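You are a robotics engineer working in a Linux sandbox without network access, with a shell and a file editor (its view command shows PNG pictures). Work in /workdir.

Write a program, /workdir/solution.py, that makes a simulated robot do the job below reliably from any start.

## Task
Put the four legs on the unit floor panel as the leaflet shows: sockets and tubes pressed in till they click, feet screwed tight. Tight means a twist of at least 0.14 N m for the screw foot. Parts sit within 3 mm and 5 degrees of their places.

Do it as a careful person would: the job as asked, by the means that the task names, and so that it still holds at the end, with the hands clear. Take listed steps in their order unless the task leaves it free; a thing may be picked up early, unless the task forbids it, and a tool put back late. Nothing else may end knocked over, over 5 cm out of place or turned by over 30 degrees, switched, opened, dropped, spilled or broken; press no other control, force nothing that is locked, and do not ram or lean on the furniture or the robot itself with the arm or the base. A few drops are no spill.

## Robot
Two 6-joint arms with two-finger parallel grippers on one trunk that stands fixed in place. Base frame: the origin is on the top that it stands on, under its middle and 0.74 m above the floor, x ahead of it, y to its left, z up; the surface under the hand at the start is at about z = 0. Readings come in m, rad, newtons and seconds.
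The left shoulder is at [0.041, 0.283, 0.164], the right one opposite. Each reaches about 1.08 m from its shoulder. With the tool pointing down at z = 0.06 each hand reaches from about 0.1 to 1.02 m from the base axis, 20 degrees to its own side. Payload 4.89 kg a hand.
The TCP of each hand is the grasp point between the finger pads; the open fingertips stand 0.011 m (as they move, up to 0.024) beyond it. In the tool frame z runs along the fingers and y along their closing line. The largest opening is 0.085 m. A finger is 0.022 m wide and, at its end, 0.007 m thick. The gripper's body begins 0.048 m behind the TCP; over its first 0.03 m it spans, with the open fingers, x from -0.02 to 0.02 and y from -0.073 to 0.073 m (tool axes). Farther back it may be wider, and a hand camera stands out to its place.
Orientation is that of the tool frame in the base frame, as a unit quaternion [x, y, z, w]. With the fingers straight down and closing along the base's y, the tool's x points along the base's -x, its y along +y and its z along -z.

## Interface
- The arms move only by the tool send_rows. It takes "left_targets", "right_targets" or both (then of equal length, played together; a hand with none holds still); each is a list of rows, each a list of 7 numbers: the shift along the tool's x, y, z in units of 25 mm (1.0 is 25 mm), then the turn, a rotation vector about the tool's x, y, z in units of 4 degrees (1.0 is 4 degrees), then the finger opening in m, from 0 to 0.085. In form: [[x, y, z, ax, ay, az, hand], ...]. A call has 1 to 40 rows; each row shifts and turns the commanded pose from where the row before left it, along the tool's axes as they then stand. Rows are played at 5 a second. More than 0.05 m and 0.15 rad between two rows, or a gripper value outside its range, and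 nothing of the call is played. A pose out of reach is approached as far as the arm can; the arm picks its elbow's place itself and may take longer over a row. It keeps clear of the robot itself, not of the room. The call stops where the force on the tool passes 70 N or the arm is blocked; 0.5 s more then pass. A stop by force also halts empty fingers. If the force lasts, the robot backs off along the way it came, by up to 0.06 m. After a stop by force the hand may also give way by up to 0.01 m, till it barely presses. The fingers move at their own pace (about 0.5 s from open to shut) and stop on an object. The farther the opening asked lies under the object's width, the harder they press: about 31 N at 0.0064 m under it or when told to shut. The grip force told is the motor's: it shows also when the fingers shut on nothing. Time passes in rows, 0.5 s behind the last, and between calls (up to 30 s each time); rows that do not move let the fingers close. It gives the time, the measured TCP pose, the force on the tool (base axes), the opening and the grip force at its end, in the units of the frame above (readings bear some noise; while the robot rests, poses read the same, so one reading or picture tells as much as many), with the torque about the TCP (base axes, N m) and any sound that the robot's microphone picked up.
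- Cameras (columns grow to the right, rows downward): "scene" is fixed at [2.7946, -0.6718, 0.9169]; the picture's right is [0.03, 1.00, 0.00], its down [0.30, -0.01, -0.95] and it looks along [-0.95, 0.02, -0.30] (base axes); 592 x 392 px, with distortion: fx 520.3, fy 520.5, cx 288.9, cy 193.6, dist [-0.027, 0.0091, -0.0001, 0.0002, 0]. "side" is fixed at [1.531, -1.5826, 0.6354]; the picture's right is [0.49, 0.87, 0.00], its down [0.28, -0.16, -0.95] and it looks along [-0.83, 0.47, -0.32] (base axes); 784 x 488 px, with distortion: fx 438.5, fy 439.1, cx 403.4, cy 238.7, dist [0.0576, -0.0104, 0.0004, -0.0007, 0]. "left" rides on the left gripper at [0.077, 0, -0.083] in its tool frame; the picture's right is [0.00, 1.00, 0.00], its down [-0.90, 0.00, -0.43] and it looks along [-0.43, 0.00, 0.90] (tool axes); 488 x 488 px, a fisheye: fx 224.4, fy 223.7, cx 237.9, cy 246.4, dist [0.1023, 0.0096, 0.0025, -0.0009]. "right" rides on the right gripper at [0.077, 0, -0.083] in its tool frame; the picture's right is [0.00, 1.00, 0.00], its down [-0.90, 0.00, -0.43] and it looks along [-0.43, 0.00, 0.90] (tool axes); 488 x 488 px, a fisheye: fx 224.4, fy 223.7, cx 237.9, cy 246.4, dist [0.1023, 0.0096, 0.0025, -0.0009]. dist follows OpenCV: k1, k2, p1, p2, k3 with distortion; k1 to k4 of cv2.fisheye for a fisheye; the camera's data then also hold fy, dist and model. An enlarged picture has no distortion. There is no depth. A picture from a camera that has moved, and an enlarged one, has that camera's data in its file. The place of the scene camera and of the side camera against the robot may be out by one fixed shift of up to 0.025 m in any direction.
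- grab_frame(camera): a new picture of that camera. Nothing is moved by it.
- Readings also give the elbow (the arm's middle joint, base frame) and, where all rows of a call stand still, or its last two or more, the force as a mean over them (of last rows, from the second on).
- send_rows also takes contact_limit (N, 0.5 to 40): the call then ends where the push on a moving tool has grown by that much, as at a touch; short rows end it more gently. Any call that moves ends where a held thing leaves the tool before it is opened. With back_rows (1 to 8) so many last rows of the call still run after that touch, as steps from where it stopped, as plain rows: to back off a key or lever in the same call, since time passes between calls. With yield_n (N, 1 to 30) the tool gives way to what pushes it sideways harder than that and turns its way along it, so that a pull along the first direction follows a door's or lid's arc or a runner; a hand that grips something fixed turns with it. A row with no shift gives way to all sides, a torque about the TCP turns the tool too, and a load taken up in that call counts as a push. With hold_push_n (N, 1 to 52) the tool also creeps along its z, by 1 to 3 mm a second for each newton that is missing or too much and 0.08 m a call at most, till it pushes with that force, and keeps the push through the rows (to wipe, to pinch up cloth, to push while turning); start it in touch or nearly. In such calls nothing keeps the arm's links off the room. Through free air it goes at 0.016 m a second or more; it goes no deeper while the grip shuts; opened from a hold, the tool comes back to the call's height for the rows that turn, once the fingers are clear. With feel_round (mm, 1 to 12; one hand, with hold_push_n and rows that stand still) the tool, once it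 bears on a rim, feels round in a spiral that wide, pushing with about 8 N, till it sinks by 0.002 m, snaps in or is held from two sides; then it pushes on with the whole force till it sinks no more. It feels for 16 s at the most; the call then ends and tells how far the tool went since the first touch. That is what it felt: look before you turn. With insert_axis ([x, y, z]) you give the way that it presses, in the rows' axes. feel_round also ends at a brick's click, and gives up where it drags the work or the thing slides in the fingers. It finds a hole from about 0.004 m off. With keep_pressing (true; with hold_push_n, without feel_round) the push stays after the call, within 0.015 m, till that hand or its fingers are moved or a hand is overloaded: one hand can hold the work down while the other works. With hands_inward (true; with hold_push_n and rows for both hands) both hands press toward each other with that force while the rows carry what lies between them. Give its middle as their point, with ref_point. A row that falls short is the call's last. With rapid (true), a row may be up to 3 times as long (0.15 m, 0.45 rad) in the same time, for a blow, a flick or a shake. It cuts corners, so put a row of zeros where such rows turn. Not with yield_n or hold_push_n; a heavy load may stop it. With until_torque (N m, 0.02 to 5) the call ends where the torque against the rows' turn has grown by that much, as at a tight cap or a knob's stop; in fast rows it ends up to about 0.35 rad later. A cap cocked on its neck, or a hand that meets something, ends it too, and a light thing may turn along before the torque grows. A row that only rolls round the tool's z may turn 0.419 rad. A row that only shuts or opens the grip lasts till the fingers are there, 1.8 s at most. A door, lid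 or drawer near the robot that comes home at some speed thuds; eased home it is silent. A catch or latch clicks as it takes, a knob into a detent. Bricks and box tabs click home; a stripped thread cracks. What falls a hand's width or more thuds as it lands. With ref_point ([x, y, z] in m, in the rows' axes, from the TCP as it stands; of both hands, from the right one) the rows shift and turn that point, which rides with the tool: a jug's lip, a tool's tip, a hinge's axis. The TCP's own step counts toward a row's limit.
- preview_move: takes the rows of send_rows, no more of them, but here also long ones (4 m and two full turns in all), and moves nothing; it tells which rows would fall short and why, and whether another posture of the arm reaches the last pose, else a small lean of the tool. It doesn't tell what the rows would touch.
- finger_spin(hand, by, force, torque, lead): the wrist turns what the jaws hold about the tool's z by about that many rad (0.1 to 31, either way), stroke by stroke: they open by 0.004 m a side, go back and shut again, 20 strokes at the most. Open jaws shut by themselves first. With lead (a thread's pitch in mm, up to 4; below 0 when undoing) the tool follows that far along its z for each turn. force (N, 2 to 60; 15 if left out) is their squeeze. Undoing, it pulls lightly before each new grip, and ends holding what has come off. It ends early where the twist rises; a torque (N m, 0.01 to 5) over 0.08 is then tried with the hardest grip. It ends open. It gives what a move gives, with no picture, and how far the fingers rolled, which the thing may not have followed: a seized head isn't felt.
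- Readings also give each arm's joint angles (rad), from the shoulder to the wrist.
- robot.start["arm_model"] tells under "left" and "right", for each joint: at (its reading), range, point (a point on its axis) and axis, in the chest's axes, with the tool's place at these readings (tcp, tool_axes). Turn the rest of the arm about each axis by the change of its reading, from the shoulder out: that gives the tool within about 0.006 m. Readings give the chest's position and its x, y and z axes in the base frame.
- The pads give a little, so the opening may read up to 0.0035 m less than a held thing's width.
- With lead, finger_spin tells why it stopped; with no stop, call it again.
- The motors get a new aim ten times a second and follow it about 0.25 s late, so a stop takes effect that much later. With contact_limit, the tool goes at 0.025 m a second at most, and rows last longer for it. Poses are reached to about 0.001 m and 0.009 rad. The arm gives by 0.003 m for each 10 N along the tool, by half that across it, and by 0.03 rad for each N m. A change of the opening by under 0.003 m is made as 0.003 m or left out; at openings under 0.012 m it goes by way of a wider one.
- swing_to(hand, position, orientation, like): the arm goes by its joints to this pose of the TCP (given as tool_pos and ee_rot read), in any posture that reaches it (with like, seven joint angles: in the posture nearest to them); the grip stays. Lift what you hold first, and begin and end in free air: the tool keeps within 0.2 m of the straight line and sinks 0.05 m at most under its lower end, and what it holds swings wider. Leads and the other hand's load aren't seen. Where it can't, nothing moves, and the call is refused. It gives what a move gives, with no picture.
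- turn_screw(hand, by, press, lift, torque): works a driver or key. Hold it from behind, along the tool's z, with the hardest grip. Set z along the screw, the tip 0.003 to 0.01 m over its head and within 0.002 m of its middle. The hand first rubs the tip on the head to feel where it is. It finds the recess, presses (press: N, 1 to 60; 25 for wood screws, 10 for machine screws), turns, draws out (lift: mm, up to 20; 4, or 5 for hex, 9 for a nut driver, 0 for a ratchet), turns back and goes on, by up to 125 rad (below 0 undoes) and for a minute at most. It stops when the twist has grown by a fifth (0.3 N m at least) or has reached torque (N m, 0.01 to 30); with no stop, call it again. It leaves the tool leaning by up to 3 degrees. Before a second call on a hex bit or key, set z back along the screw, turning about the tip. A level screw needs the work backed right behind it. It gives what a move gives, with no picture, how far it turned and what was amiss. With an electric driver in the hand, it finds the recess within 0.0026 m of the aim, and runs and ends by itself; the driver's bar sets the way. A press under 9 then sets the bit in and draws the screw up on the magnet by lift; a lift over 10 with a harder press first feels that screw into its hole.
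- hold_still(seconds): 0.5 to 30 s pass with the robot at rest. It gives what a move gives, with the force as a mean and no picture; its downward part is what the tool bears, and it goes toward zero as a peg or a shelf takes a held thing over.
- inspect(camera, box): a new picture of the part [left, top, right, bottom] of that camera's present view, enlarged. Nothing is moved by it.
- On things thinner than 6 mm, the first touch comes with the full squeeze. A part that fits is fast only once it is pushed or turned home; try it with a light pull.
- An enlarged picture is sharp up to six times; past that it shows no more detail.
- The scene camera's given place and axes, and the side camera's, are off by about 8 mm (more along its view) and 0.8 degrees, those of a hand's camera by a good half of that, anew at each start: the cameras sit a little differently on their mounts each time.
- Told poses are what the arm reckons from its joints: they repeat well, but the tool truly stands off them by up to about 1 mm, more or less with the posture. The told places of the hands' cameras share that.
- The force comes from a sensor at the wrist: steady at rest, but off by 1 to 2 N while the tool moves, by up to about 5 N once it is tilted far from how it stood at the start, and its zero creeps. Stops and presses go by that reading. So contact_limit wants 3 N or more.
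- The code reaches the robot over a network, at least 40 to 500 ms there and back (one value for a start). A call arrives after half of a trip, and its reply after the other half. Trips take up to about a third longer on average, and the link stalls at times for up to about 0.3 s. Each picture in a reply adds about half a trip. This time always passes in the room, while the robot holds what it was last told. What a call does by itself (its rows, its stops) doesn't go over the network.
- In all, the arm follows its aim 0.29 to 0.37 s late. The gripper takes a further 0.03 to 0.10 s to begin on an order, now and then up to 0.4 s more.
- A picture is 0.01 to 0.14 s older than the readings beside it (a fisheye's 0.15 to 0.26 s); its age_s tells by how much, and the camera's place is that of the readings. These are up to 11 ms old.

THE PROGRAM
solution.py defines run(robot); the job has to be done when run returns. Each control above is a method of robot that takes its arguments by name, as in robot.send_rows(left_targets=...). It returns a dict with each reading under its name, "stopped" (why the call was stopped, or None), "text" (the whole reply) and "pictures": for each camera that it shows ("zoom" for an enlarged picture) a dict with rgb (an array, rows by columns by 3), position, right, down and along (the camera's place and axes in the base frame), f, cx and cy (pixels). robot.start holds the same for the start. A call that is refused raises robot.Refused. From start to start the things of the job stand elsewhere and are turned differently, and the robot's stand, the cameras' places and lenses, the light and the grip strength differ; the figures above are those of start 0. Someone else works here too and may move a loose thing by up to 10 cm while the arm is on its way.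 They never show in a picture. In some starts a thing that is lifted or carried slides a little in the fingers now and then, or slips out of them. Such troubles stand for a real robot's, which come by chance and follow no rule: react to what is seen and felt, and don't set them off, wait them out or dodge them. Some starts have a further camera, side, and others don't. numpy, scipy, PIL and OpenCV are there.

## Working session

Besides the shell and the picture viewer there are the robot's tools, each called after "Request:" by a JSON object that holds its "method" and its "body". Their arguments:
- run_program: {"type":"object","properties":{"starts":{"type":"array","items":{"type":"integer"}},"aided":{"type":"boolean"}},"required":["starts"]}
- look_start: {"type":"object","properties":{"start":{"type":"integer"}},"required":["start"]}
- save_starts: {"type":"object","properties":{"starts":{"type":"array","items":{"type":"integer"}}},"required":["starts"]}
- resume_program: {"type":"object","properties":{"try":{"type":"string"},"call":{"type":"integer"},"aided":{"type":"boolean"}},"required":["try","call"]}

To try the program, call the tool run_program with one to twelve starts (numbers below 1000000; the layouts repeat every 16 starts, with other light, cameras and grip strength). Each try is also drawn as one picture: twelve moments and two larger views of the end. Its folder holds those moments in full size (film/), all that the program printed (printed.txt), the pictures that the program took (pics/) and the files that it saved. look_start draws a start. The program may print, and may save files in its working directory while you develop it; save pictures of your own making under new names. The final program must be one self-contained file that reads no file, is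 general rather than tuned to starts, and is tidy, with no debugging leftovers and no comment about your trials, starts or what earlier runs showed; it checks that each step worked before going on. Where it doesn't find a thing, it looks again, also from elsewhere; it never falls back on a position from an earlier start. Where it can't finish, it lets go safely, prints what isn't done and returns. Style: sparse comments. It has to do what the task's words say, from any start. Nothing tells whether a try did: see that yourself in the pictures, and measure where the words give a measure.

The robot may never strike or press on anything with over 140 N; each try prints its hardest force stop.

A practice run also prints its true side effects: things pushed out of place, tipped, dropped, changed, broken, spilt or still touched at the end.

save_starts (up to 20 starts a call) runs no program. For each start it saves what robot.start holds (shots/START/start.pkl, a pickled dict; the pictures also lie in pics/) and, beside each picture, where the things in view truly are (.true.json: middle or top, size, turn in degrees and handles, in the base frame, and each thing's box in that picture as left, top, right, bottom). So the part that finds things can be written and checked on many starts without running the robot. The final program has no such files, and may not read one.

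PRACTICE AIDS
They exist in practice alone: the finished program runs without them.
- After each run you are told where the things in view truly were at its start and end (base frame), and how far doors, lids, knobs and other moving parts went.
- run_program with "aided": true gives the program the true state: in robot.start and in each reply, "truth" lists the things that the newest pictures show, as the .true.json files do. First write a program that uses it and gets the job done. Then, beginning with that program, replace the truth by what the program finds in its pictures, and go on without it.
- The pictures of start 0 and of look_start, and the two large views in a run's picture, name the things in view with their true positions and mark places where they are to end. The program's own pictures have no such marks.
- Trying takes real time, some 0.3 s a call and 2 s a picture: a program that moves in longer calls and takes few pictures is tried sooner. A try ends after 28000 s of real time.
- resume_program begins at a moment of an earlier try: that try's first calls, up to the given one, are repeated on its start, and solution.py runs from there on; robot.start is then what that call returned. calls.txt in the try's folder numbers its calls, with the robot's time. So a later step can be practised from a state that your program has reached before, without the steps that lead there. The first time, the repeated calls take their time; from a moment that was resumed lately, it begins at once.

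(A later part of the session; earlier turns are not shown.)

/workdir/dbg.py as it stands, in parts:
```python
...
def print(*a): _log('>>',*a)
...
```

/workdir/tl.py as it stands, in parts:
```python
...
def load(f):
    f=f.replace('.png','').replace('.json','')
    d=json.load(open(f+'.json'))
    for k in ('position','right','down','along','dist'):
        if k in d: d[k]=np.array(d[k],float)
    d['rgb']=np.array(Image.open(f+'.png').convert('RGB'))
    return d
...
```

View /workdir/runs/059_start208/film.png

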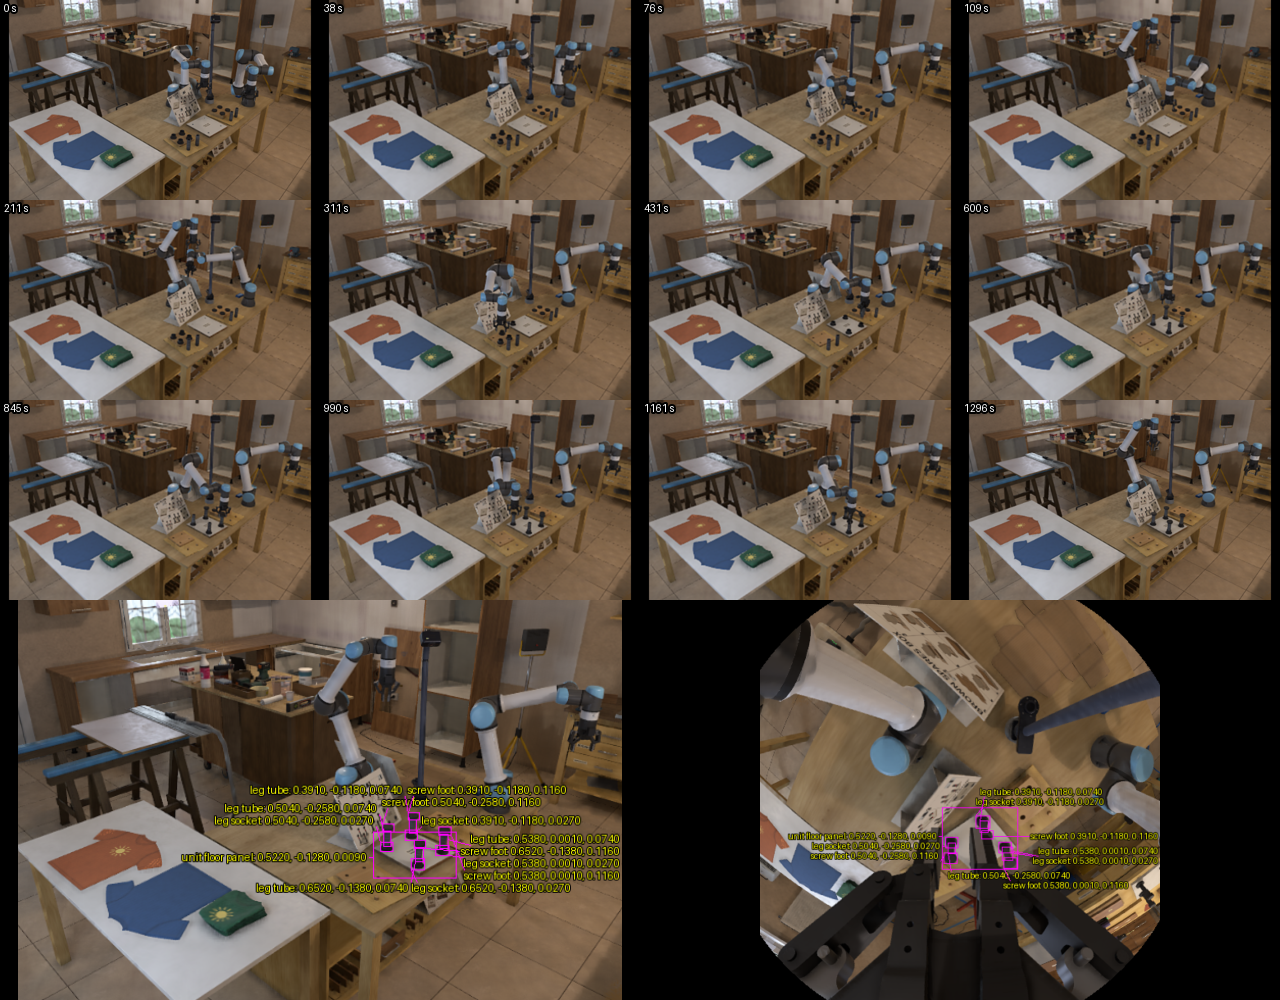

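Request:
{"method": "run_program", "body": {"starts": [5008,5009,5010,5011,5012,5013,5014,5015]}}

```text
start 5008: the program ran to its end; ended at 1108 s after 554 calls; force stops 0; side effects: none; picture: runs/060_start5008/film.png
truly, at the start (base frame, m): unit floor panel middle [0.522, -0.13, 0.009], turned 129.0 degrees; leg socket middle [0.732, -0.463, 0.032], turned 126.0 degrees; leg tube middle [0.886, -0.353, 0.059], turned 126.0 degrees; screw foot middle [0.293, -0.011, 0.037], turned 135.0 degrees; leg socket middle [0.673, -0.382, 0.032], turned 126.0 degrees; leg tube middle [0.428, 0.124, 0.059], turned 135.0 degrees; screw foot middle [0.223, 0.06, 0.037], turned 135.0 degrees; leg socket middle [0.806, -0.41, 0.032], turned 126.0 degrees; leg tube middle [0.828, -0.271, 0.059], turned 126.0 degrees; screw foot middle [0.359, 0.054, 0.037], turned 135.0 degrees; leg socket middle [0.748, -0.328, 0.032], turned 126.0 degrees; leg tube middle [0.357, 0.194, 0.059], turned 135.0 degrees; screw foot middle [0.288, 0.125, 0.037], turned 135.0 degrees; unit floor leaflet middle [0.298, -0.334, 0.133], turned 142.0 degrees; unit floor parts board middle [0.784, -0.364, 0.013], turned 126.0 degrees; unit floor parts board middle [0.329, 0.095, 0.023], turned 135.0 degrees
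truly, at the end (base frame, m): unit floor panel middle [0.524, -0.124, 0.009], turned 128.0 degrees; leg socket middle [0.504, -0.254, 0.027], turned 141.0 degrees; leg tube middle [0.654, -0.137, 0.074], turned 139.0 degrees; screw foot middle [0.504, -0.254, 0.116], turned 97.0 degrees; leg socket middle [0.393, -0.112, 0.027], turned 155.0 degrees; leg tube middle [0.543, 0.005, 0.074], turned 118.0 degrees; screw foot middle [0.393, -0.112, 0.116], turned 112.0 degrees; leg socket middle [0.654, -0.137, 0.027], turned 155.0 degrees; leg tube middle [0.504, -0.254, 0.074], turned 124.0 degrees; screw foot middle [0.654, -0.137, 0.116], turned 105.0 degrees; leg socket middle [0.543, 0.005, 0.027], turned 154.0 degrees; leg tube middle [0.393, -0.112, 0.074], turned 102.0 degrees; screw foot middle [0.543, 0.005, 0.116], turned 111.0 degrees
truly, parts that move: brown spares box tuck flap turns from 90 (shut) to 0 (open) degrees: -0 at the start, -0 to -0 on the way, -0 at the end; brown spares box left lid wing turns from 90 (shut) to 0 (open) degrees: 0 at the start, 0 to 0 on the way, 0 at the end
done

start 5009: the program ran to its end; ended at 1142 s after 511 calls; force stops 0; side effects: none; picture: runs/060_start5009/film.png
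truly, at the start (base frame, m): unit floor panel middle [0.496, -0.081, 0.009], turned 130.0 degrees; leg socket middle [0.716, -0.357, 0.032], turned 133.0 degrees; leg tube middle [0.856, -0.229, 0.059], turned 133.0 degrees; screw foot middle [0.293, 0.06, 0.037], turned 135.0 degrees; leg socket middle [0.649, -0.284, 0.032], turned 133.0 degrees; leg tube middle [0.428, 0.194, 0.059], turned 135.0 degrees; screw foot middle [0.223, 0.131, 0.037], turned 135.0 degrees; leg socket middle [0.784, -0.295, 0.032], turned 133.0 degrees; leg tube middle [0.789, -0.155, 0.059], turned 133.0 degrees; screw foot middle [0.359, 0.125, 0.037], turned 135.0 degrees; leg socket middle [0.716, -0.221, 0.032], turned 133.0 degrees; leg tube middle [0.357, 0.265, 0.059], turned 135.0 degrees; screw foot middle [0.288, 0.196, 0.037], turned 135.0 degrees; unit floor parts board middle [0.756, -0.253, 0.013], turned 133.0 degrees; unit floor leaflet middle [0.315, -0.345, 0.133], turned 122.0 degrees; unit floor parts board middle [0.329, 0.166, 0.023], turned 135.0 degrees
truly, at the end (base frame, m): unit floor panel middle [0.491, -0.076, 0.009], turned 130.0 degrees; leg socket middle [0.475, -0.206, 0.027], turned 132.0 degrees; leg tube middle [0.621, -0.085, 0.074], turned 148.0 degrees; screw foot middle [0.475, -0.206, 0.116], turned 141.0 degrees; leg socket middle [0.36, -0.068, 0.027], turned 163.0 degrees; leg tube middle [0.506, 0.054, 0.074], turned 119.0 degrees; screw foot middle [0.36, -0.068, 0.116], turned 127.0 degrees; leg socket middle [0.621, -0.085, 0.027], turned 133.0 degrees; leg tube middle [0.475, -0.206, 0.074], turned 118.0 degrees; screw foot middle [0.621, -0.085, 0.116], turned 124.0 degrees; leg socket middle [0.506, 0.054, 0.027], turned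 162.0 degrees; leg tube middle [0.36, -0.068, 0.074], turned 91.0 degrees; screw foot middle [0.506, 0.054, 0.116], turned 126.0 degrees
truly, parts that move: brown spares box left lid wing turns from 90 (shut) to 0 (open) degrees: 0 at the start, 0 to 0 on the way, 0 at the end; brown spares box tuck flap turns from 90 (shut) to 0 (open) degrees: -0 at the start, -0 to -0 on the way, -0 at the end
done

start 5010: the program ran to its end; ended at 537 s after 231 calls; force stops 0; side effects: unit floor board right tipped; unit floor board right on the floor; uf foot0 on the floor; uf tube1 on the floor; uf foot1 on the floor; uf foot2 on the floor; picture: runs/060_start5010/film.png
truly, at the start (base frame, m): unit floor panel middle [0.502, -0.163, 0.009], turned 147.0 degrees; leg socket middle [0.731, -0.441, 0.032], turned 132.0 degrees; leg tube middle [0.871, -0.313, 0.059], turned 132.0 degrees; screw foot middle [0.293, -0.011, 0.037], turned 135.0 degrees; leg socket middle [0.664, -0.367, 0.032], turned 132.0 degrees; leg tube middle [0.428, 0.124, 0.059], turned 135.0 degrees; screw foot middle [0.223, 0.06, 0.037], turned 135.0 degrees; leg socket middle [0.799, -0.379, 0.032], turned 132.0 degrees; leg tube middle [0.804, -0.239, 0.059], turned 132.0 degrees; screw foot middle [0.359, 0.054, 0.037], turned 135.0 degrees; leg socket middle [0.732, -0.305, 0.032], turned 132.0 degrees; leg tube middle [0.357, 0.194, 0.059], turned 135.0 degrees; screw foot middle [0.288, 0.125, 0.037], turned 135.0 degrees; unit floor parts board middle [0.771, -0.337, 0.013], turned 132.0 degrees; unit floor leaflet middle [0.332, -0.453, 0.133], turned 133.0 degrees; unit floor parts board middle [0.329, 0.095, 0.023], turned 135.0 degrees
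truly, at the end (base frame, m): unit floor panel middle [0.683, -0.147, 0.014], turned 134.0 degrees; leg socket middle [0.675, -0.277, 0.036], turned 133.0 degrees; leg tube middle [0.895, -0.344, 0.059], turned 129.0 degrees; screw foot middle [0.759, 0.379, -0.714], turned 77.0 degrees; leg socket middle [0.734, -0.081, 0.044], turned -116.0 degrees; leg tube middle [0.935, 0.57, -0.725], turned 162.0 degrees; screw foot middle [0.578, 1.058, -0.716], turned -41.0 degrees; leg socket middle [0.813, -0.146, 0.035], turned 135.0 degrees; leg tube middle [0.833, -0.265, 0.059], turned 128.0 degrees; screw foot middle [0.771, 0.935, -0.716], turned 164.0 degrees; leg socket middle [0.756, -0.326, 0.032], turned 128.0 degrees; leg tube middle [0.886, 0.731, -0.725], turned 153.0 degrees; screw foot middle [0.379, 0.54, -0.716], turned -122.0 degrees; unit floor parts board middle [0.794, -0.361, 0.013], turned 128.0 degrees; unit floor leaflet middle [0.351, -0.478, 0.133], turned 135.0 degrees
the socket has left the right hand
the right arm didn't get there: out of reach
the right arm has met something
out of the right arm's reach
out of the right arm's reach
out of the right arm's reach
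out of the right arm's reach
out of the right arm's reach
out of the right arm's reach
out of the right arm's reach
out of the right arm's reach
out of the right arm's reach
out of the right arm's reach
out of the right arm's reach
the left arm didn't get there: out of reach
the left arm didn't get there: stopped in row 5 (left hand): the held thing left the tool; the commanded pose is now the measured one
not done: legs without their socket: 2; legs without their tube: 4; legs without their foot: 4; feet not tight: 4; leaflets not put back: 1

start 5011: the program ran to its end; ended at 1233 s after 500 calls; force stops 0; side effects: none; picture: runs/060_start5011/film.png
truly, at the start (base frame, m): unit floor panel middle [0.512, -0.099, 0.009], turned 137.0 degrees; leg socket middle [0.735, -0.37, 0.032], turned 137.0 degrees; leg tube middle [0.866, -0.231, 0.059], turned 137.0 degrees; screw foot middle [0.293, 0.06, 0.037], turned 135.0 degrees; leg socket middle [0.663, -0.301, 0.032], turned 137.0 degrees; leg tube middle [0.428, 0.194, 0.059], turned 135.0 degrees; screw foot middle [0.223, 0.131, 0.037], turned 135.0 degrees; leg socket middle [0.799, -0.303, 0.032], turned 137.0 degrees; leg tube middle [0.793, -0.163, 0.059], turned 137.0 degrees; screw foot middle [0.359, 0.125, 0.037], turned 135.0 degrees; leg socket middle [0.726, -0.234, 0.032], turned 137.0 degrees; leg tube middle [0.357, 0.265, 0.059], turned 135.0 degrees; screw foot middle [0.288, 0.196, 0.037], turned 135.0 degrees; unit floor parts board middle [0.768, -0.263, 0.013], turned 137.0 degrees; unit floor leaflet middle [0.301, -0.331, 0.133], turned 120.0 degrees; unit floor parts board middle [0.329, 0.166, 0.023], turned 135.0 degrees
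truly, at the end (base frame, m): unit floor panel middle [0.513, -0.102, 0.009], turned 136.0 degrees; leg socket middle [0.512, -0.233, 0.027], turned 136.0 degrees; leg tube middle [0.512, -0.233, 0.074], turned 121.0 degrees; screw foot middle [0.512, -0.233, 0.116], turned 147.0 degrees; leg socket middle [0.382, -0.109, 0.027], turned 167.0 degrees; leg tube middle [0.513, 0.028, 0.074], turned 119.0 degrees; screw foot middle [0.382, -0.109, 0.116], turned 126.0 degrees; leg socket middle [0.643, -0.096, 0.027], turned 150.0 degrees; leg tube middle [0.643, -0.096, 0.074], turned 136.0 degrees; screw foot middle [0.643, -0.096, 0.116], turned 128.0 degrees; leg socket middle [0.513, 0.028, 0.027], turned 166.0 degrees; leg tube middle [0.382, -0.109, 0.074], turned 90.0 degrees; screw foot middle [0.513, 0.028, 0.116], turned 128.0 degrees
truly, parts that move: brown spares box left lid wing turns from 90 (shut) to 0 (open) degrees: 0 at the start, 0 to 0 on the way, 0 at the end; brown spares box tuck flap turns from 90 (shut) to 0 (open) degrees: -0 at the start, -0 to -0 on the way, -0 at the end
done

start 5012: the program ran to its end; ended at 1144 s after 484 calls; force stops 0; side effects: none; picture: runs/060_start5012/film.png
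truly, at the start (base frame, m): unit floor panel middle [0.55, -0.032, 0.009], turned 133.0 degrees; leg socket middle [0.74, -0.376, 0.032], turned 133.0 degrees; leg tube middle [0.878, -0.246, 0.059], turned 133.0 degrees; screw foot middle [0.286, 0.068, 0.037], turned 133.0 degrees; leg socket middle [0.671, -0.304, 0.032], turned 133.0 degrees; leg tube middle [0.425, 0.197, 0.059], turned 133.0 degrees; screw foot middle [0.218, 0.141, 0.037], turned 133.0 degrees; leg socket middle [0.807, -0.313, 0.032], turned 133.0 degrees; leg tube middle [0.809, -0.173, 0.059], turned 133.0 degrees; screw foot middle [0.353, 0.131, 0.037], turned 133.0 degrees; leg socket middle [0.738, -0.241, 0.032], turned 133.0 degrees; leg tube middle [0.357, 0.271, 0.059], turned 133.0 degrees; screw foot middle [0.285, 0.204, 0.037], turned 133.0 degrees; unit floor parts board middle [0.325, 0.173, 0.023], turned 133.0 degrees; unit floor leaflet middle [0.297, -0.318, 0.133], turned 120.0 degrees; unit floor parts board middle [0.778, -0.271, 0.013], turned 133.0 degrees
truly, at the end (base frame, m): unit floor panel middle [0.553, -0.026, 0.009], turned 132.0 degrees; leg socket middle [0.543, -0.157, 0.027], turned 163.0 degrees; leg tube middle [0.543, -0.157, 0.074], turned 163.0 degrees; screw foot middle [0.543, -0.157, 0.116], turned 142.0 degrees; leg socket middle [0.421, -0.024, 0.027], turned 163.0 degrees; leg tube middle [0.421, -0.024, 0.074], turned 101.0 degrees; screw foot middle [0.421, -0.024, 0.116], turned 141.0 degrees; leg socket middle [0.683, -0.029, 0.027], turned 148.0 degrees; leg tube middle [0.683, -0.029, 0.074], turned 132.0 degrees; screw foot middle [0.683, -0.029, 0.116], turned 143.0 degrees; leg socket middle [0.561, 0.104, 0.027], turned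 162.0 degrees; leg tube middle [0.561, 0.104, 0.074], turned 117.0 degrees; screw foot middle [0.561, 0.104, 0.116], turned 142.0 degrees
truly, parts that move: brown spares box left lid wing turns from 90 (shut) to 0 (open) degrees: 0 at the start, 0 to 0 on the way, 0 at the end; brown spares box tuck flap turns from 90 (shut) to 0 (open) degrees: -0 at the start, -0 to -0 on the way, -0 at the end
done

start 5013: the program ran to its end; ended at 1068 s after 493 calls; force stops 0; side effects: none; picture: runs/060_start5013/film.png
truly, at the start (base frame, m): unit floor panel middle [0.508, -0.095, 0.009], turned 140.0 degrees; leg socket middle [0.732, -0.378, 0.032], turned 135.0 degrees; leg tube middle [0.867, -0.244, 0.059], turned 135.0 degrees; screw foot middle [0.293, 0.06, 0.037], turned 135.0 degrees; leg socket middle [0.662, -0.307, 0.032], turned 135.0 degrees; leg tube middle [0.428, 0.194, 0.059], turned 135.0 degrees; screw foot middle [0.223, 0.131, 0.037], turned 135.0 degrees; leg socket middle [0.797, -0.313, 0.032], turned 135.0 degrees; leg tube middle [0.796, -0.173, 0.059], turned 135.0 degrees; screw foot middle [0.359, 0.125, 0.037], turned 135.0 degrees; leg socket middle [0.727, -0.242, 0.032], turned 135.0 degrees; leg tube middle [0.357, 0.265, 0.059], turned 135.0 degrees; screw foot middle [0.288, 0.196, 0.037], turned 135.0 degrees; unit floor leaflet middle [0.306, -0.366, 0.133], turned 121.0 degrees; unit floor parts board middle [0.768, -0.272, 0.013], turned 135.0 degrees
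truly, at the end (base frame, m): unit floor panel middle [0.508, -0.096, 0.009], turned 140.0 degrees; leg socket middle [0.516, -0.227, 0.027], turned 45.0 degrees; leg tube middle [0.638, -0.082, 0.074], turned 165.0 degrees; screw foot middle [0.516, -0.227, 0.116], turned 143.0 degrees; leg socket middle [0.378, -0.112, 0.027], turned 135.0 degrees; leg tube middle [0.378, -0.112, 0.074], turned 104.0 degrees; screw foot middle [0.378, -0.112, 0.116], turned 129.0 degrees; leg socket middle [0.638, -0.082, 0.027], turned 150.0 degrees; leg tube middle [0.516, -0.227, 0.074], turned 120.0 degrees; screw foot middle [0.638, -0.082, 0.116], turned 130.0 degrees; leg socket middle [0.5, 0.034, 0.027], turned 135.0 degrees; leg tube middle [0.5, 0.034, 0.074], turned 105.0 degrees; screw foot middle [0.5, 0.034, 0.116], turned 129.0 degrees
truly, parts that move: brown spares box left lid wing turns from 90 (shut) to 0 (open) degrees: 0 at the start, 0 to 0 on the way, 0 at the end; brown spares box tuck flap turns from 90 (shut) to 0 (open) degrees: -0 at the start, -0 to -0 on the way, -0 at the end
done

start 5014: the program ran to its end; ended at 1077 s after 515 calls; force stops 0; side effects: none; picture: runs/060_start5014/film.png
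truly, at the start (base frame, m): unit floor panel middle [0.518, -0.094, 0.009], turned 136.0 degrees; leg socket middle [0.738, -0.381, 0.032], turned 132.0 degrees; leg tube middle [0.879, -0.253, 0.059], turned 132.0 degrees; screw foot middle [0.316, 0.05, 0.037], turned 139.0 degrees; leg socket middle [0.671, -0.307, 0.032], turned 132.0 degrees; leg tube middle [0.442, 0.193, 0.059], turned 139.0 degrees; screw foot middle [0.241, 0.116, 0.037], turned 139.0 degrees; leg socket middle [0.806, -0.319, 0.032], turned 132.0 degrees; leg tube middle [0.812, -0.179, 0.059], turned 132.0 degrees; screw foot middle [0.377, 0.119, 0.037], turned 139.0 degrees; leg socket middle [0.739, -0.245, 0.032], turned 132.0 degrees; leg tube middle [0.366, 0.259, 0.059], turned 139.0 degrees; screw foot middle [0.302, 0.185, 0.037], turned 139.0 degrees; unit floor leaflet middle [0.295, -0.324, 0.133], turned 124.0 degrees; unit floor parts board middle [0.345, 0.158, 0.023], turned 139.0 degrees; unit floor parts board middle [0.779, -0.277, 0.013], turned 132.0 degrees
truly, at the end (base frame, m): unit floor panel middle [0.522, -0.089, 0.009], turned 135.0 degrees; leg socket middle [0.519, -0.22, 0.027], turned 42.0 degrees; leg tube middle [0.653, -0.085, 0.074], turned 164.0 degrees; screw foot middle [0.519, -0.22, 0.116], turned 149.0 degrees; leg socket middle [0.391, -0.094, 0.027], turned 133.0 degrees; leg tube middle [0.525, 0.041, 0.074], turned 122.0 degrees; screw foot middle [0.391, -0.094, 0.116], turned 133.0 degrees; leg socket middle [0.653, -0.085, 0.027], turned 148.0 degrees; leg tube middle [0.519, -0.22, 0.074], turned 117.0 degrees; screw foot middle [0.653, -0.085, 0.116], turned 135.0 degrees; leg socket middle [0.525, 0.041, 0.027], turned 147.0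 degrees; leg tube middle [0.391, -0.094, 0.074], turned 95.0 degrees; screw foot middle [0.525, 0.041, 0.116], turned 130.0 degrees
truly, parts that move: brown spares box left lid wing turns from 90 (shut) to 0 (open) degrees: 0 at the start, 0 to 0 on the way, 0 at the end
done

start 5015: the program ran to its end; ended at 1070 s after 526 calls; force stops 0; side effects: none; picture: runs/060_start5015/film.png
truly, at the start (base frame, m): unit floor panel middle [0.559, -0.057, 0.009], turned 139.0 degrees; leg socket middle [0.733, -0.37, 0.032], turned 138.0 degrees; leg tube middle [0.861, -0.229, 0.059], turned 138.0 degrees; screw foot middle [0.293, 0.06, 0.037], turned 135.0 degrees; leg socket middle [0.659, -0.302, 0.032], turned 138.0 degrees; leg tube middle [0.428, 0.194, 0.059], turned 135.0 degrees; screw foot middle [0.223, 0.131, 0.037], turned 135.0 degrees; leg socket middle [0.795, -0.302, 0.032], turned 138.0 degrees; leg tube middle [0.787, -0.162, 0.059], turned 138.0 degrees; screw foot middle [0.359, 0.125, 0.037], turned 135.0 degrees; leg socket middle [0.721, -0.234, 0.032], turned 138.0 degrees; leg tube middle [0.357, 0.265, 0.059], turned 135.0 degrees; screw foot middle [0.288, 0.196, 0.037], turned 135.0 degrees; unit floor parts board middle [0.763, -0.262, 0.013], turned 138.0 degrees; unit floor parts board middle [0.329, 0.166, 0.023], turned 135.0 degrees; unit floor leaflet middle [0.289, -0.32, 0.133], turned 126.0 degrees
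truly, at the end (base frame, m): unit floor panel middle [0.556, -0.056, 0.009], turned 137.0 degrees; leg socket middle [0.557, -0.188, 0.027], turned 150.0 degrees; leg tube middle [0.685, -0.048, 0.074], turned 165.0 degrees; screw foot middle [0.557, -0.188, 0.116], turned 144.0 degrees; leg socket middle [0.424, -0.066, 0.027], turned 135.0 degrees; leg tube middle [0.424, -0.066, 0.074], turned 98.0 degrees; screw foot middle [0.424, -0.066, 0.116], turned 143.0 degrees; leg socket middle [0.685, -0.048, 0.027], turned 148.0 degrees; leg tube middle [0.557, -0.188, 0.074], turned 121.0 degrees; screw foot middle [0.685, -0.048, 0.116], turned 145.0 degrees; leg socket middle [0.553, 0.074, 0.027], turned 164.0 degrees; leg tube middle [0.553, 0.074, 0.074], turned 119.0 degrees; screw foot middle [0.553, 0.074, 0.116], turned 143.0 degrees
truly, parts that move: brown spares box left lid wing turns from 90 (shut) to 0 (open) degrees: 0 at the start, 0 to 0 on the way, 0 at the end; brown spares box tuck flap turns from 90 (shut) to 0 (open) degrees: -0 at the start, -0 to -0 on the way, -0 at the end
the socket has left the left hand
done
```

View /workdir/runs/060_start5010/film.png

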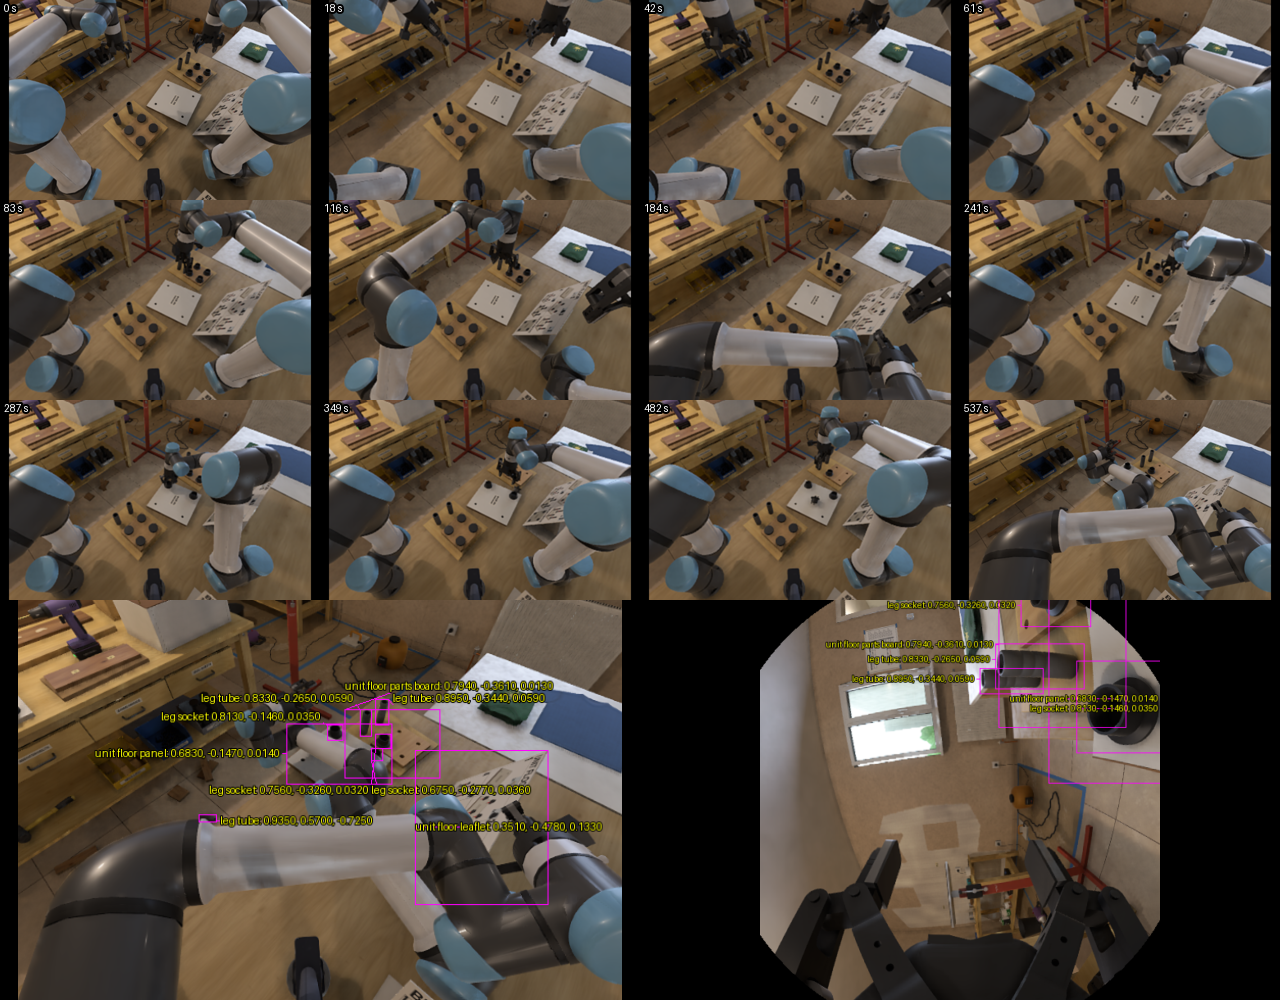

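```bash
cd /workdir && ls runs/060_start5010/film; cat > pc.py <<'E'
import glob,json,os,sys,numpy as np
run=sys.argv[1];lo=int(sys.argv[2])
calls=[l.split() for l in open(f'runs/{run}/calls.txt')]
g=[c[0] for c in calls if c[-1]=='grab_frame']
fs=sorted([p for p in glob.glob(f'runs/{run}/pics/*.json') if '/000_' not in p and 'true' not in p],key=lambda p:int(os.path.basename(p).split('_')[0]))
m=dict(zip(g,fs[-len(g):]))
for c in calls[lo:]:
    f=m.get(c[0]);print(' '.join(c),*((os.path.basename(f),np.round(json.load(open(f))['position'],2)) if f else ()))
E
python3 pc.py 060_start5010 105
```

```text
00_0s.png
01_18s.png
02_42s.png
03_61s.png
04_83s.png
05_116s.png
06_184s.png
07_241s.png
08_287s.png
09_349s.png
10_482s.png
11_537s.png
106 243.1 s send_rows
107 244.6 s send_rows
108 245.8 s send_rows
109 249.2 s send_rows
110 250.1 s send_rows
111 250.2 s grab_frame 135_right.json [ 0.45 -0.29  0.21]
112 251.6 s send_rows
113 255.6 s send_rows
114 257.9 s send_rows
115 260.1 s send_rows
116 261.4 s send_rows
117 264.2 s send_rows
118 265.1 s send_rows
119 265.2 s grab_frame 144_right.json [ 0.72 -0.38  0.24]
120 266.2 s send_rows
121 270.3 s send_rows
122 271.8 s send_rows
123 274.2 s send_rows
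124 275.6 s send_rows
125 280.1 s send_rows
126 281.0 s send_rows
127 281.1 s grab_frame 153_right.json [ 0.55 -0.15  0.22]
128 282.5 s send_rows
129 286.5 s send_rows
130 288.8 s send_rows
131 290.6 s send_rows
132 291.9 s send_rows
133 295.0 s send_rows
134 296.8 s send_rows
135 296.9 s grab_frame 162_right.json [ 0.59 -0.35  0.24]
136 297.9 s send_rows
137 301.9 s send_rows
138 303.4 s send_rows
139 304.9 s send_rows
140 306.1 s send_rows
141 307.7 s send_rows
142 309.0 s send_rows
143 311.9 s send_rows
144 316.8 s send_rows
145 318.1 s send_rows
146 318.2 s grab_frame 175_right.json [ 0.65 -0.39  0.32]
147 321.8 s send_rows
148 322.7 s send_rows
149 322.8 s grab_frame 178_right.json [ 0.54 -0.38  0.32]
150 326.4 s send_rows
151 327.3 s send_rows
152 327.4 s grab_frame 181_right.json [ 0.55 -0.27  0.32]
153 331.0 s send_rows
154 331.9 s send_rows
155 332.0 s grab_frame 184_right.json [ 0.66 -0.28  0.32]
156 348.6 s send_rows
157 349.8 s send_rows
158 350.7 s send_rows
159 350.8 s grab_frame 189_right.json [ 0.59 -0.26  0.27]
160 354.4 s send_rows
161 355.3 s send_rows
162 355.4 s grab_frame 192_right.json [ 0.48 -0.28  0.27]
163 359.0 s send_rows
164 359.9 s send_rows
165 360.2 s grab_frame 195_right.json [ 0.46 -0.17  0.27]
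166 363.8 s send_rows
167 364.6 s send_rows
168 364.8 s grab_frame 198_right.json [ 0.57 -0.16  0.27]
169 386.7 s send_rows
170 387.6 s send_rows
171 387.7 s grab_frame 202_right.json [ 0.5  -0.26  0.21]
172 388.7 s send_rows
173 392.6 s send_rows
174 393.9 s send_rows
175 395.8 s send_rows
176 398.3 s send_rows
177 402.9 s send_rows
178 404.2 s send_rows
179 405.5 s send_rows
180 406.8 s send_rows
181 409.7 s send_rows
182 415.6 s send_rows
183 416.5 s send_rows
184 416.6 s grab_frame 216_right.json [ 0.6  -0.22  0.32]
185 420.3 s send_rows
186 421.2 s send_rows
187 421.3 s grab_frame 219_right.json [ 0.49 -0.24  0.32]
188 424.9 s send_rows
189 425.8 s send_rows
190 425.9 s grab_frame 222_right.json [ 0.47 -0.14  0.32]
191 429.4 s send_rows
192 430.3 s send_rows
193 430.4 s grab_frame 225_right.json [ 0.58 -0.12  0.32]
194 446.7 s send_rows
195 447.6 s send_rows
196 447.7 s grab_frame 229_right.json [ 0.68 -0.23  0.28]
197 451.4 s send_rows
198 452.3 s send_rows
199 452.4 s grab_frame 232_right.json [ 0.57 -0.25  0.27]
200 455.9 s send_rows
201 456.8 s send_rows
202 456.9 s grab_frame 235_right.json [ 0.55 -0.15  0.27]
203 460.5 s send_rows
204 461.4 s send_rows
205 461.5 s grab_frame 238_right.json [ 0.66 -0.13  0.27]
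206 482.0 s send_rows
207 489.3 s send_rows
208 492.6 s send_rows
209 493.9 s send_rows
210 495.7 s send_rows
211 498.9 s send_rows
212 501.3 s send_rows
213 502.5 s send_rows
214 503.8 s send_rows
215 505.1 s send_rows
216 506.3 s send_rows
217 507.6 s send_rows
218 508.8 s send_rows
219 510.1 s send_rows
220 511.3 s send_rows
221 512.6 s send_rows
222 513.8 s send_rows
223 522.4 s send_rows
224 525.0 s send_rows
225 526.1 s send_rows
226 526.2 s grab_frame 261_left.json [ 0.08 -0.31  0.29]
227 527.2 s send_rows
228 530.7 s send_rows
229 532.0 s send_rows
230 535.1 s send_rows
231 536.6 s send_rows
```

```bash
cd /workdir && cat > probe.py <<'E'
def run(robot):
    s=robot.start
    print({k:s[k] for k in s if k.startswith('right_') or k in('stopped','time_s')})
    print(s['text'][:900])
E
cp probe.py solution.py
```

```text
(no output)
```

Request:
{"method": "resume_program", "body": {"try": "060_start5010", "call": 206}}

```text
start 5010: the program ran to its end; ended at 482 s after 0 calls; force stops 0; side effects: none; picture: runs/061_start5010/film.png
truly, at the start (base frame, m): unit floor panel middle [0.502, -0.163, 0.009], turned 147.0 degrees; leg socket middle [0.731, -0.441, 0.032], turned 132.0 degrees; leg tube middle [0.871, -0.313, 0.059], turned 132.0 degrees; screw foot middle [0.293, -0.011, 0.037], turned 135.0 degrees; leg socket middle [0.664, -0.367, 0.032], turned 132.0 degrees; leg tube middle [0.428, 0.124, 0.059], turned 135.0 degrees; screw foot middle [0.223, 0.06, 0.037], turned 135.0 degrees; leg socket middle [0.799, -0.379, 0.032], turned 132.0 degrees; leg tube middle [0.804, -0.239, 0.059], turned 132.0 degrees; screw foot middle [0.359, 0.054, 0.037], turned 135.0 degrees; leg socket middle [0.732, -0.305,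 0.032], turned 132.0 degrees; leg tube middle [0.357, 0.194, 0.059], turned 135.0 degrees; screw foot middle [0.288, 0.125, 0.037], turned 135.0 degrees; unit floor parts board middle [0.771, -0.337, 0.013], turned 132.0 degrees; unit floor leaflet middle [0.332, -0.453, 0.133], turned 133.0 degrees; unit floor parts board middle [0.329, 0.095, 0.023], turned 135.0 degrees
truly, at the end (base frame, m): unit floor panel middle [0.502, -0.163, 0.009], turned 147.0 degrees; leg socket middle [0.525, -0.293, 0.027], turned 146.0 degrees; leg tube middle [0.872, -0.313, 0.059], turned 132.0 degrees; screw foot middle [0.293, -0.011, 0.037], turned 135.0 degrees; leg socket middle [0.489, -0.16, 0.044], turned 26.0 degrees; leg tube middle [0.428, 0.124, 0.059], turned 135.0 degrees; screw foot middle [0.223, 0.06, 0.037], turned 135.0 degrees; leg socket middle [0.629, -0.134, 0.027], turned 148.0 degrees; leg tube middle [0.804, -0.239, 0.059], turned 132.0 degrees; screw foot middle [0.359, 0.054, 0.037], turned 135.0 degrees; leg socket middle [0.732, -0.305, 0.032], turned 132.0 degrees; leg tube middle [0.357, 0.194, 0.059], turned 135.0 degrees; screw foot middle [0.288, 0.125, 0.037], turned 135.0 degrees; unit floor parts board middle [0.771, -0.337, 0.013], turned 132.0 degrees; unit floor leaflet middle [0.385, -0.528, 0.133], turned 133.0 degrees
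{'stopped': None, 'time_s': 482.0, 'right_tool_pos': [0.6142, -0.1904, 0.2401], 'right_ee_rot': [0.9, 0.437, 0.002, -0.002], 'right_force': [0.2, -0.8, 0.9], 'right_ft_torque': [0.12, 0.01, -0.03], 'right_gripper_width': 0.064, 'right_grip_force': 0.0, 'right_joint angles': [0.166, 0.246, 0.0, 1.569, 1.815, 1.566, 2.403], 'right_elbow': [0.1612, -0.396, 0.576]}
time_s: 482.0
left_tool_pos: [0.331, 0.6806, 0.448]
left_ee_rot: [0.002, 1.0, -0.001, -0.002]
left_force: [-0.3, -0.2, 0.1]
left_ft_torque: [0.03, -0.05, -0.01]
left_gripper_width: 0.0848
left_grip_force: 0.0
left_joint angles: [-1.127, -0.29, 0.0, 1.552, 1.26, 1.574, -1.133]
left_elbow: [0.0139, 0.307, 0.571]
right_tool_pos: [0.6142, -0.1904, 0.2401]
right_ee_rot: [0.9, 0.437, 0.002, -0.002]
right_force: [0.2, -0.8, 0.9]
right_ft_torque: [0.12, 0.01, -0.03]
right_gripper_width: 0.064
right_grip_force: 0.0
right_joint angles: [0.166, 0.246, 0.0, 1.569, 1.815, 1.566, 2.403]
right_elbow: [0.1612, -0.396, 0.576]
right joints allow a turn about the tool's z of: [0.524, -5.411]
chest position: [0.0001, 0.0001, 0.1639]
chest axes: [[1.0, 0.0, 0.0], [0.0, 1.0, 0.0], [0.0, 0.0, 1.0]]
head pan, tilt: [-0.054, 0.953]
```

Request:
{"method": "resume_program", "body": {"try": "060_start5010", "call": 207}}

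```text
start 5010: the program ran to its end; ended at 489 s after 0 calls; force stops 0; side effects: none; picture: runs/062_start5010/film.png
truly, at the start (base frame, m): unit floor panel middle [0.502, -0.163, 0.009], turned 147.0 degrees; leg socket middle [0.731, -0.441, 0.032], turned 132.0 degrees; leg tube middle [0.871, -0.313, 0.059], turned 132.0 degrees; screw foot middle [0.293, -0.011, 0.037], turned 135.0 degrees; leg socket middle [0.664, -0.367, 0.032], turned 132.0 degrees; leg tube middle [0.428, 0.124, 0.059], turned 135.0 degrees; screw foot middle [0.223, 0.06, 0.037], turned 135.0 degrees; leg socket middle [0.799, -0.379, 0.032], turned 132.0 degrees; leg tube middle [0.804, -0.239, 0.059], turned 132.0 degrees; screw foot middle [0.359, 0.054, 0.037], turned 135.0 degrees; leg socket middle [0.732, -0.305, 0.032], turned 132.0 degrees; leg tube middle [0.357, 0.194, 0.059], turned 135.0 degrees; screw foot middle [0.288, 0.125, 0.037], turned 135.0 degrees; unit floor parts board middle [0.771, -0.337, 0.013], turned 132.0 degrees; unit floor leaflet middle [0.332, -0.453, 0.133], turned 133.0 degrees; unit floor parts board middle [0.329, 0.095, 0.023], turned 135.0 degrees
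truly, at the end (base frame, m): unit floor panel middle [0.502, -0.163, 0.009], turned 147.0 degrees; leg socket middle [0.525, -0.293, 0.027], turned 146.0 degrees; leg tube middle [0.872, -0.313, 0.059], turned 132.0 degrees; screw foot middle [0.293, -0.011, 0.037], turned 135.0 degrees; leg socket middle [0.489, -0.16, 0.044], turned 26.0 degrees; leg tube middle [0.428, 0.124, 0.059], turned 135.0 degrees; screw foot middle [0.223, 0.06, 0.037], turned 135.0 degrees; leg socket middle [0.629, -0.134, 0.027], turned 148.0 degrees; leg tube middle [0.804, -0.239, 0.059], turned 132.0 degrees; screw foot middle [0.359, 0.054, 0.037], turned 135.0 degrees; leg socket middle [0.732, -0.305, 0.032], turned 132.0 degrees; leg tube middle [0.357, 0.194, 0.059], turned 135.0 degrees; screw foot middle [0.288, 0.125, 0.037], turned 135.0 degrees
{'stopped': None, 'time_s': 489.3, 'right_tool_pos': [0.6076, -0.3095, 0.4311], 'right_ee_rot': [-0.5, 0.713, -0.46, 0.176], 'right_force': [-0.7, -0.7, 0.6], 'right_ft_torque': [0.03, -0.03, 0.08], 'right_gripper_width': 0.064, 'right_grip_force': 0.0, 'right_joint angles': [0.232, -0.061, 0.0, 1.909, 2.697, 2.25, -1.307], 'right_elbow': [0.0332, -0.419, 0.588]}
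time_s: 489.3
left_tool_pos: [0.331, 0.6806, 0.448]
left_ee_rot: [0.002, 1.0, -0.001, -0.002]
left_force: [-0.6, 0.0, 0.4]
left_ft_torque: [-0.01, -0.09, -0.01]
left_gripper_width: 0.0848
left_grip_force: 0.0
left_joint angles: [-1.127, -0.29, 0.0, 1.552, 1.26, 1.573, -1.133]
left_elbow: [0.0139, 0.307, 0.571]
right_tool_pos: [0.6076, -0.3095, 0.4311]
right_ee_rot: [-0.5, 0.713, -0.46, 0.176]
right_force: [-0.7, -0.7, 0.6]
right_ft_torque: [0.03, -0.03, 0.08]
right_gripper_width: 0.064
right_grip_force: 0.0
right_joint angles: [0.232, -0.061, 0.0, 1.909, 2.697, 2.25, -1.307]
right_elbow: [0.0332, -0.419, 0.588]
right joints allow a turn about the tool's z of: [4.363, -1.745]
chest position: [0.0001, 0.0001, 0.1639]
chest axes: [[1.0, 0.0, 0.0], [0.0, 1.0, 0.0], [0.0, 0.0, 1.0]]
head pan, tilt: [-0.054, 0.953]
```

Request:
{"method": "resume_program", "body": {"try": "060_start5010", "call": 208}}

```text
start 5010: the program ran to its end; ended at 493 s after 0 calls; force stops 0; side effects: none; picture: runs/063_start5010/film.png
truly, at the start (base frame, m): unit floor panel middle [0.502, -0.163, 0.009], turned 147.0 degrees; leg socket middle [0.731, -0.441, 0.032], turned 132.0 degrees; leg tube middle [0.871, -0.313, 0.059], turned 132.0 degrees; screw foot middle [0.293, -0.011, 0.037], turned 135.0 degrees; leg socket middle [0.664, -0.367, 0.032], turned 132.0 degrees; leg tube middle [0.428, 0.124, 0.059], turned 135.0 degrees; screw foot middle [0.223, 0.06, 0.037], turned 135.0 degrees; leg socket middle [0.799, -0.379, 0.032], turned 132.0 degrees; leg tube middle [0.804, -0.239, 0.059], turned 132.0 degrees; screw foot middle [0.359, 0.054, 0.037], turned 135.0 degrees; leg socket middle [0.732, -0.305, 0.032], turned 132.0 degrees; leg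 tube middle [0.357, 0.194, 0.059], turned 135.0 degrees; screw foot middle [0.288, 0.125, 0.037], turned 135.0 degrees; unit floor parts board middle [0.771, -0.337, 0.013], turned 132.0 degrees; unit floor leaflet middle [0.332, -0.453, 0.133], turned 133.0 degrees; unit floor parts board middle [0.329, 0.095, 0.023], turned 135.0 degrees
truly, at the end (base frame, m): unit floor panel middle [0.502, -0.163, 0.009], turned 147.0 degrees; leg socket middle [0.525, -0.293, 0.027], turned 146.0 degrees; leg tube middle [0.872, -0.313, 0.059], turned 132.0 degrees; screw foot middle [0.293, -0.011, 0.037], turned 135.0 degrees; leg socket middle [0.489, -0.16, 0.044], turned 26.0 degrees; leg tube middle [0.428, 0.124, 0.059], turned 135.0 degrees; screw foot middle [0.223, 0.06, 0.037], turned 135.0 degrees; leg socket middle [0.629, -0.134, 0.027], turned 148.0 degrees; leg tube middle [0.804, -0.239, 0.059], turned 132.0 degrees; screw foot middle [0.359, 0.054, 0.037], turned 135.0 degrees; leg socket middle [0.732, -0.305, 0.032], turned 132.0 degrees; leg tube middle [0.357, 0.194, 0.059], turned 135.0 degrees; screw foot middle [0.288, 0.125, 0.037], turned 135.0 degrees; unit floor parts board middle [0.329, 0.095, 0.023], turned 135.0 degrees; unit floor leaflet middle [0.385, -0.528, 0.133], turned 133.0 degrees; unit floor parts board middle [0.771, -0.337, 0.013], turned 132.0 degrees
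{'stopped': None, 'time_s': 492.6, 'right_tool_pos': [0.4413, -0.1245, 0.1725], 'right_ee_rot': [0.818, -0.246, 0.504, 0.125], 'right_force': [-1.1, -1.6, 1.6], 'right_ft_torque': [0.15, 0.05, 0.22], 'right_gripper_width': 0.064, 'right_grip_force': 0.0, 'right_joint angles': [0.817, 0.288, 0.0, 2.267, 2.95, 2.62, -1.97], 'right_elbow': [0.1372, -0.327, 0.572]}
time_s: 492.6
left_tool_pos: [0.3309, 0.6806, 0.448]
left_ee_rot: [0.002, 1.0, -0.001, -0.002]
left_force: [-0.5, -0.2, 0.0]
left_ft_torque: [0.02, -0.08, -0.01]
left_gripper_width: 0.0848
left_grip_force: 0.0
left_joint angles: [-1.129, -0.29, 0.0, 1.552, 1.26, 1.573, -1.133]
left_elbow: [0.0139, 0.307, 0.571]
right_tool_pos: [0.4413, -0.1245, 0.1725]
right_ee_rot: [0.818, -0.246, 0.504, 0.125]
right_force: [-1.1, -1.6, 1.6]
right_ft_torque: [0.15, 0.05, 0.22]
right_gripper_width: 0.064
right_grip_force: 0.0
right_joint angles: [0.817, 0.288, 0.0, 2.267, 2.95, 2.62, -1.97]
right_elbow: [0.1372, -0.327, 0.572]
right hand out of reach, approached as far as the arm can: row 13 (row 13: the arm would meet the robot's body; short by 0.019 m and 0.087 rad)
right joints allow a turn about the tool's z of: [2.618, -1.047]
chest position: [0.0001, 0.0001, 0.1639]
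chest axes: [[1.0, 0.0, 0.0], [0
```

```bash
cd /workdir && cat > probe.py <<'E'
def run(robot):
    s=robot.start
    print({k:s[k] for k in s if k.startswith('right_') or k in('stopped','time_s')})
    print([l for l in s['text'].splitlines() if not l.startswith(('left_','right_','chest','head','time'))])
E
cp probe.py solution.py
```

```text
(no output)
```

Request:
{"method": "resume_program", "body": {"try": "060_start5010", "call": 210}}

```text
start 5010: the program ran to its end; ended at 497 s after 0 calls; force stops 0; side effects: unit floor board right tipped; unit floor board right on the floor; uf foot0 on the floor; uf tube1 on the floor; uf foot1 on the floor; uf foot2 on the floor; picture: runs/064_start5010/film.png
truly, at the start (base frame, m): unit floor panel middle [0.502, -0.163, 0.009], turned 147.0 degrees; leg socket middle [0.731, -0.441, 0.032], turned 132.0 degrees; leg tube middle [0.871, -0.313, 0.059], turned 132.0 degrees; screw foot middle [0.293, -0.011, 0.037], turned 135.0 degrees; leg socket middle [0.664, -0.367, 0.032], turned 132.0 degrees; leg tube middle [0.428, 0.124, 0.059], turned 135.0 degrees; screw foot middle [0.223, 0.06, 0.037], turned 135.0 degrees; leg socket middle [0.799, -0.379, 0.032], turned 132.0 degrees; leg tube middle [0.804, -0.239, 0.059], turned 132.0 degrees; screw foot middle [0.359, 0.054, 0.037], turned 135.0 degrees; leg socket middle [0.732, -0.305, 0.032], turned 132.0 degrees; leg tube middle [0.357, 0.194, 0.059], turned 135.0 degrees; screw foot middle [0.288, 0.125, 0.037], turned 135.0 degrees; unit floor parts board middle [0.771, -0.337, 0.013], turned 132.0 degrees; unit floor leaflet middle [0.332, -0.453, 0.133], turned 133.0 degrees; unit floor parts board middle [0.329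, 0.095, 0.023], turned 135.0 degrees
truly, at the end (base frame, m): unit floor panel middle [0.543, -0.165, 0.009], turned 144.0 degrees; leg socket middle [0.559, -0.296, 0.028], turned 143.0 degrees; leg tube middle [0.872, -0.313, 0.059], turned 132.0 degrees; screw foot middle [0.514, 0.166, 0.055], turned 137.0 degrees; leg socket middle [0.532, -0.151, 0.045], turned -26.0 degrees; leg tube middle [0.639, 0.316, -0.032], turned 134.0 degrees; screw foot middle [0.439, 0.233, 0.058], turned 138.0 degrees; leg socket middle [0.671, -0.142, 0.028], turned 145.0 degrees; leg tube middle [0.804, -0.239, 0.059], turned 132.0 degrees; screw foot middle [0.565, 0.226, 0.008], turned 135.0 degrees; leg socket middle [0.732, -0.305, 0.032], turned 132.0 degrees; leg tube middle [0.565, 0.379, -0.027], turned 132.0 degrees; screw foot middle [0.491, 0.293, 0.011], turned 138.0 degrees; unit floor parts board middle [0.527, 0.259, -0.007], turned 138.0 degrees; unit floor parts board middle [0.771, -0.337, 0.013], turned 132.0 degrees
{'stopped': 'stopped in row 1 (right hand): the arm was blocked; the commanded pose is now the measured one', 'time_s': 495.7, 'right_tool_pos': [0.4793, -0.1126, 0.1243], 'right_ee_rot': [0.704, -0.369, 0.597, 0.107], 'right_force': [135.9, 52.9, -141.8], 'right_ft_torque': [0.43, -14.11, -5.08], 'right_gripper_width': 0.0608, 'right_grip_force': 0.0, 'right_joint angles': [0.824, 0.592, 0.0, 2.135, 3.035, 2.859, -1.587], 'right_elbow': [0.2161, -0.2422, 0.5169]}
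["right joints allow a turn about the tool's z of: [2.269, -1.396]", 'stops so far: 1', 'stopped in row 1 (right hand): the arm was blocked; the commanded pose is now the measured one']
```

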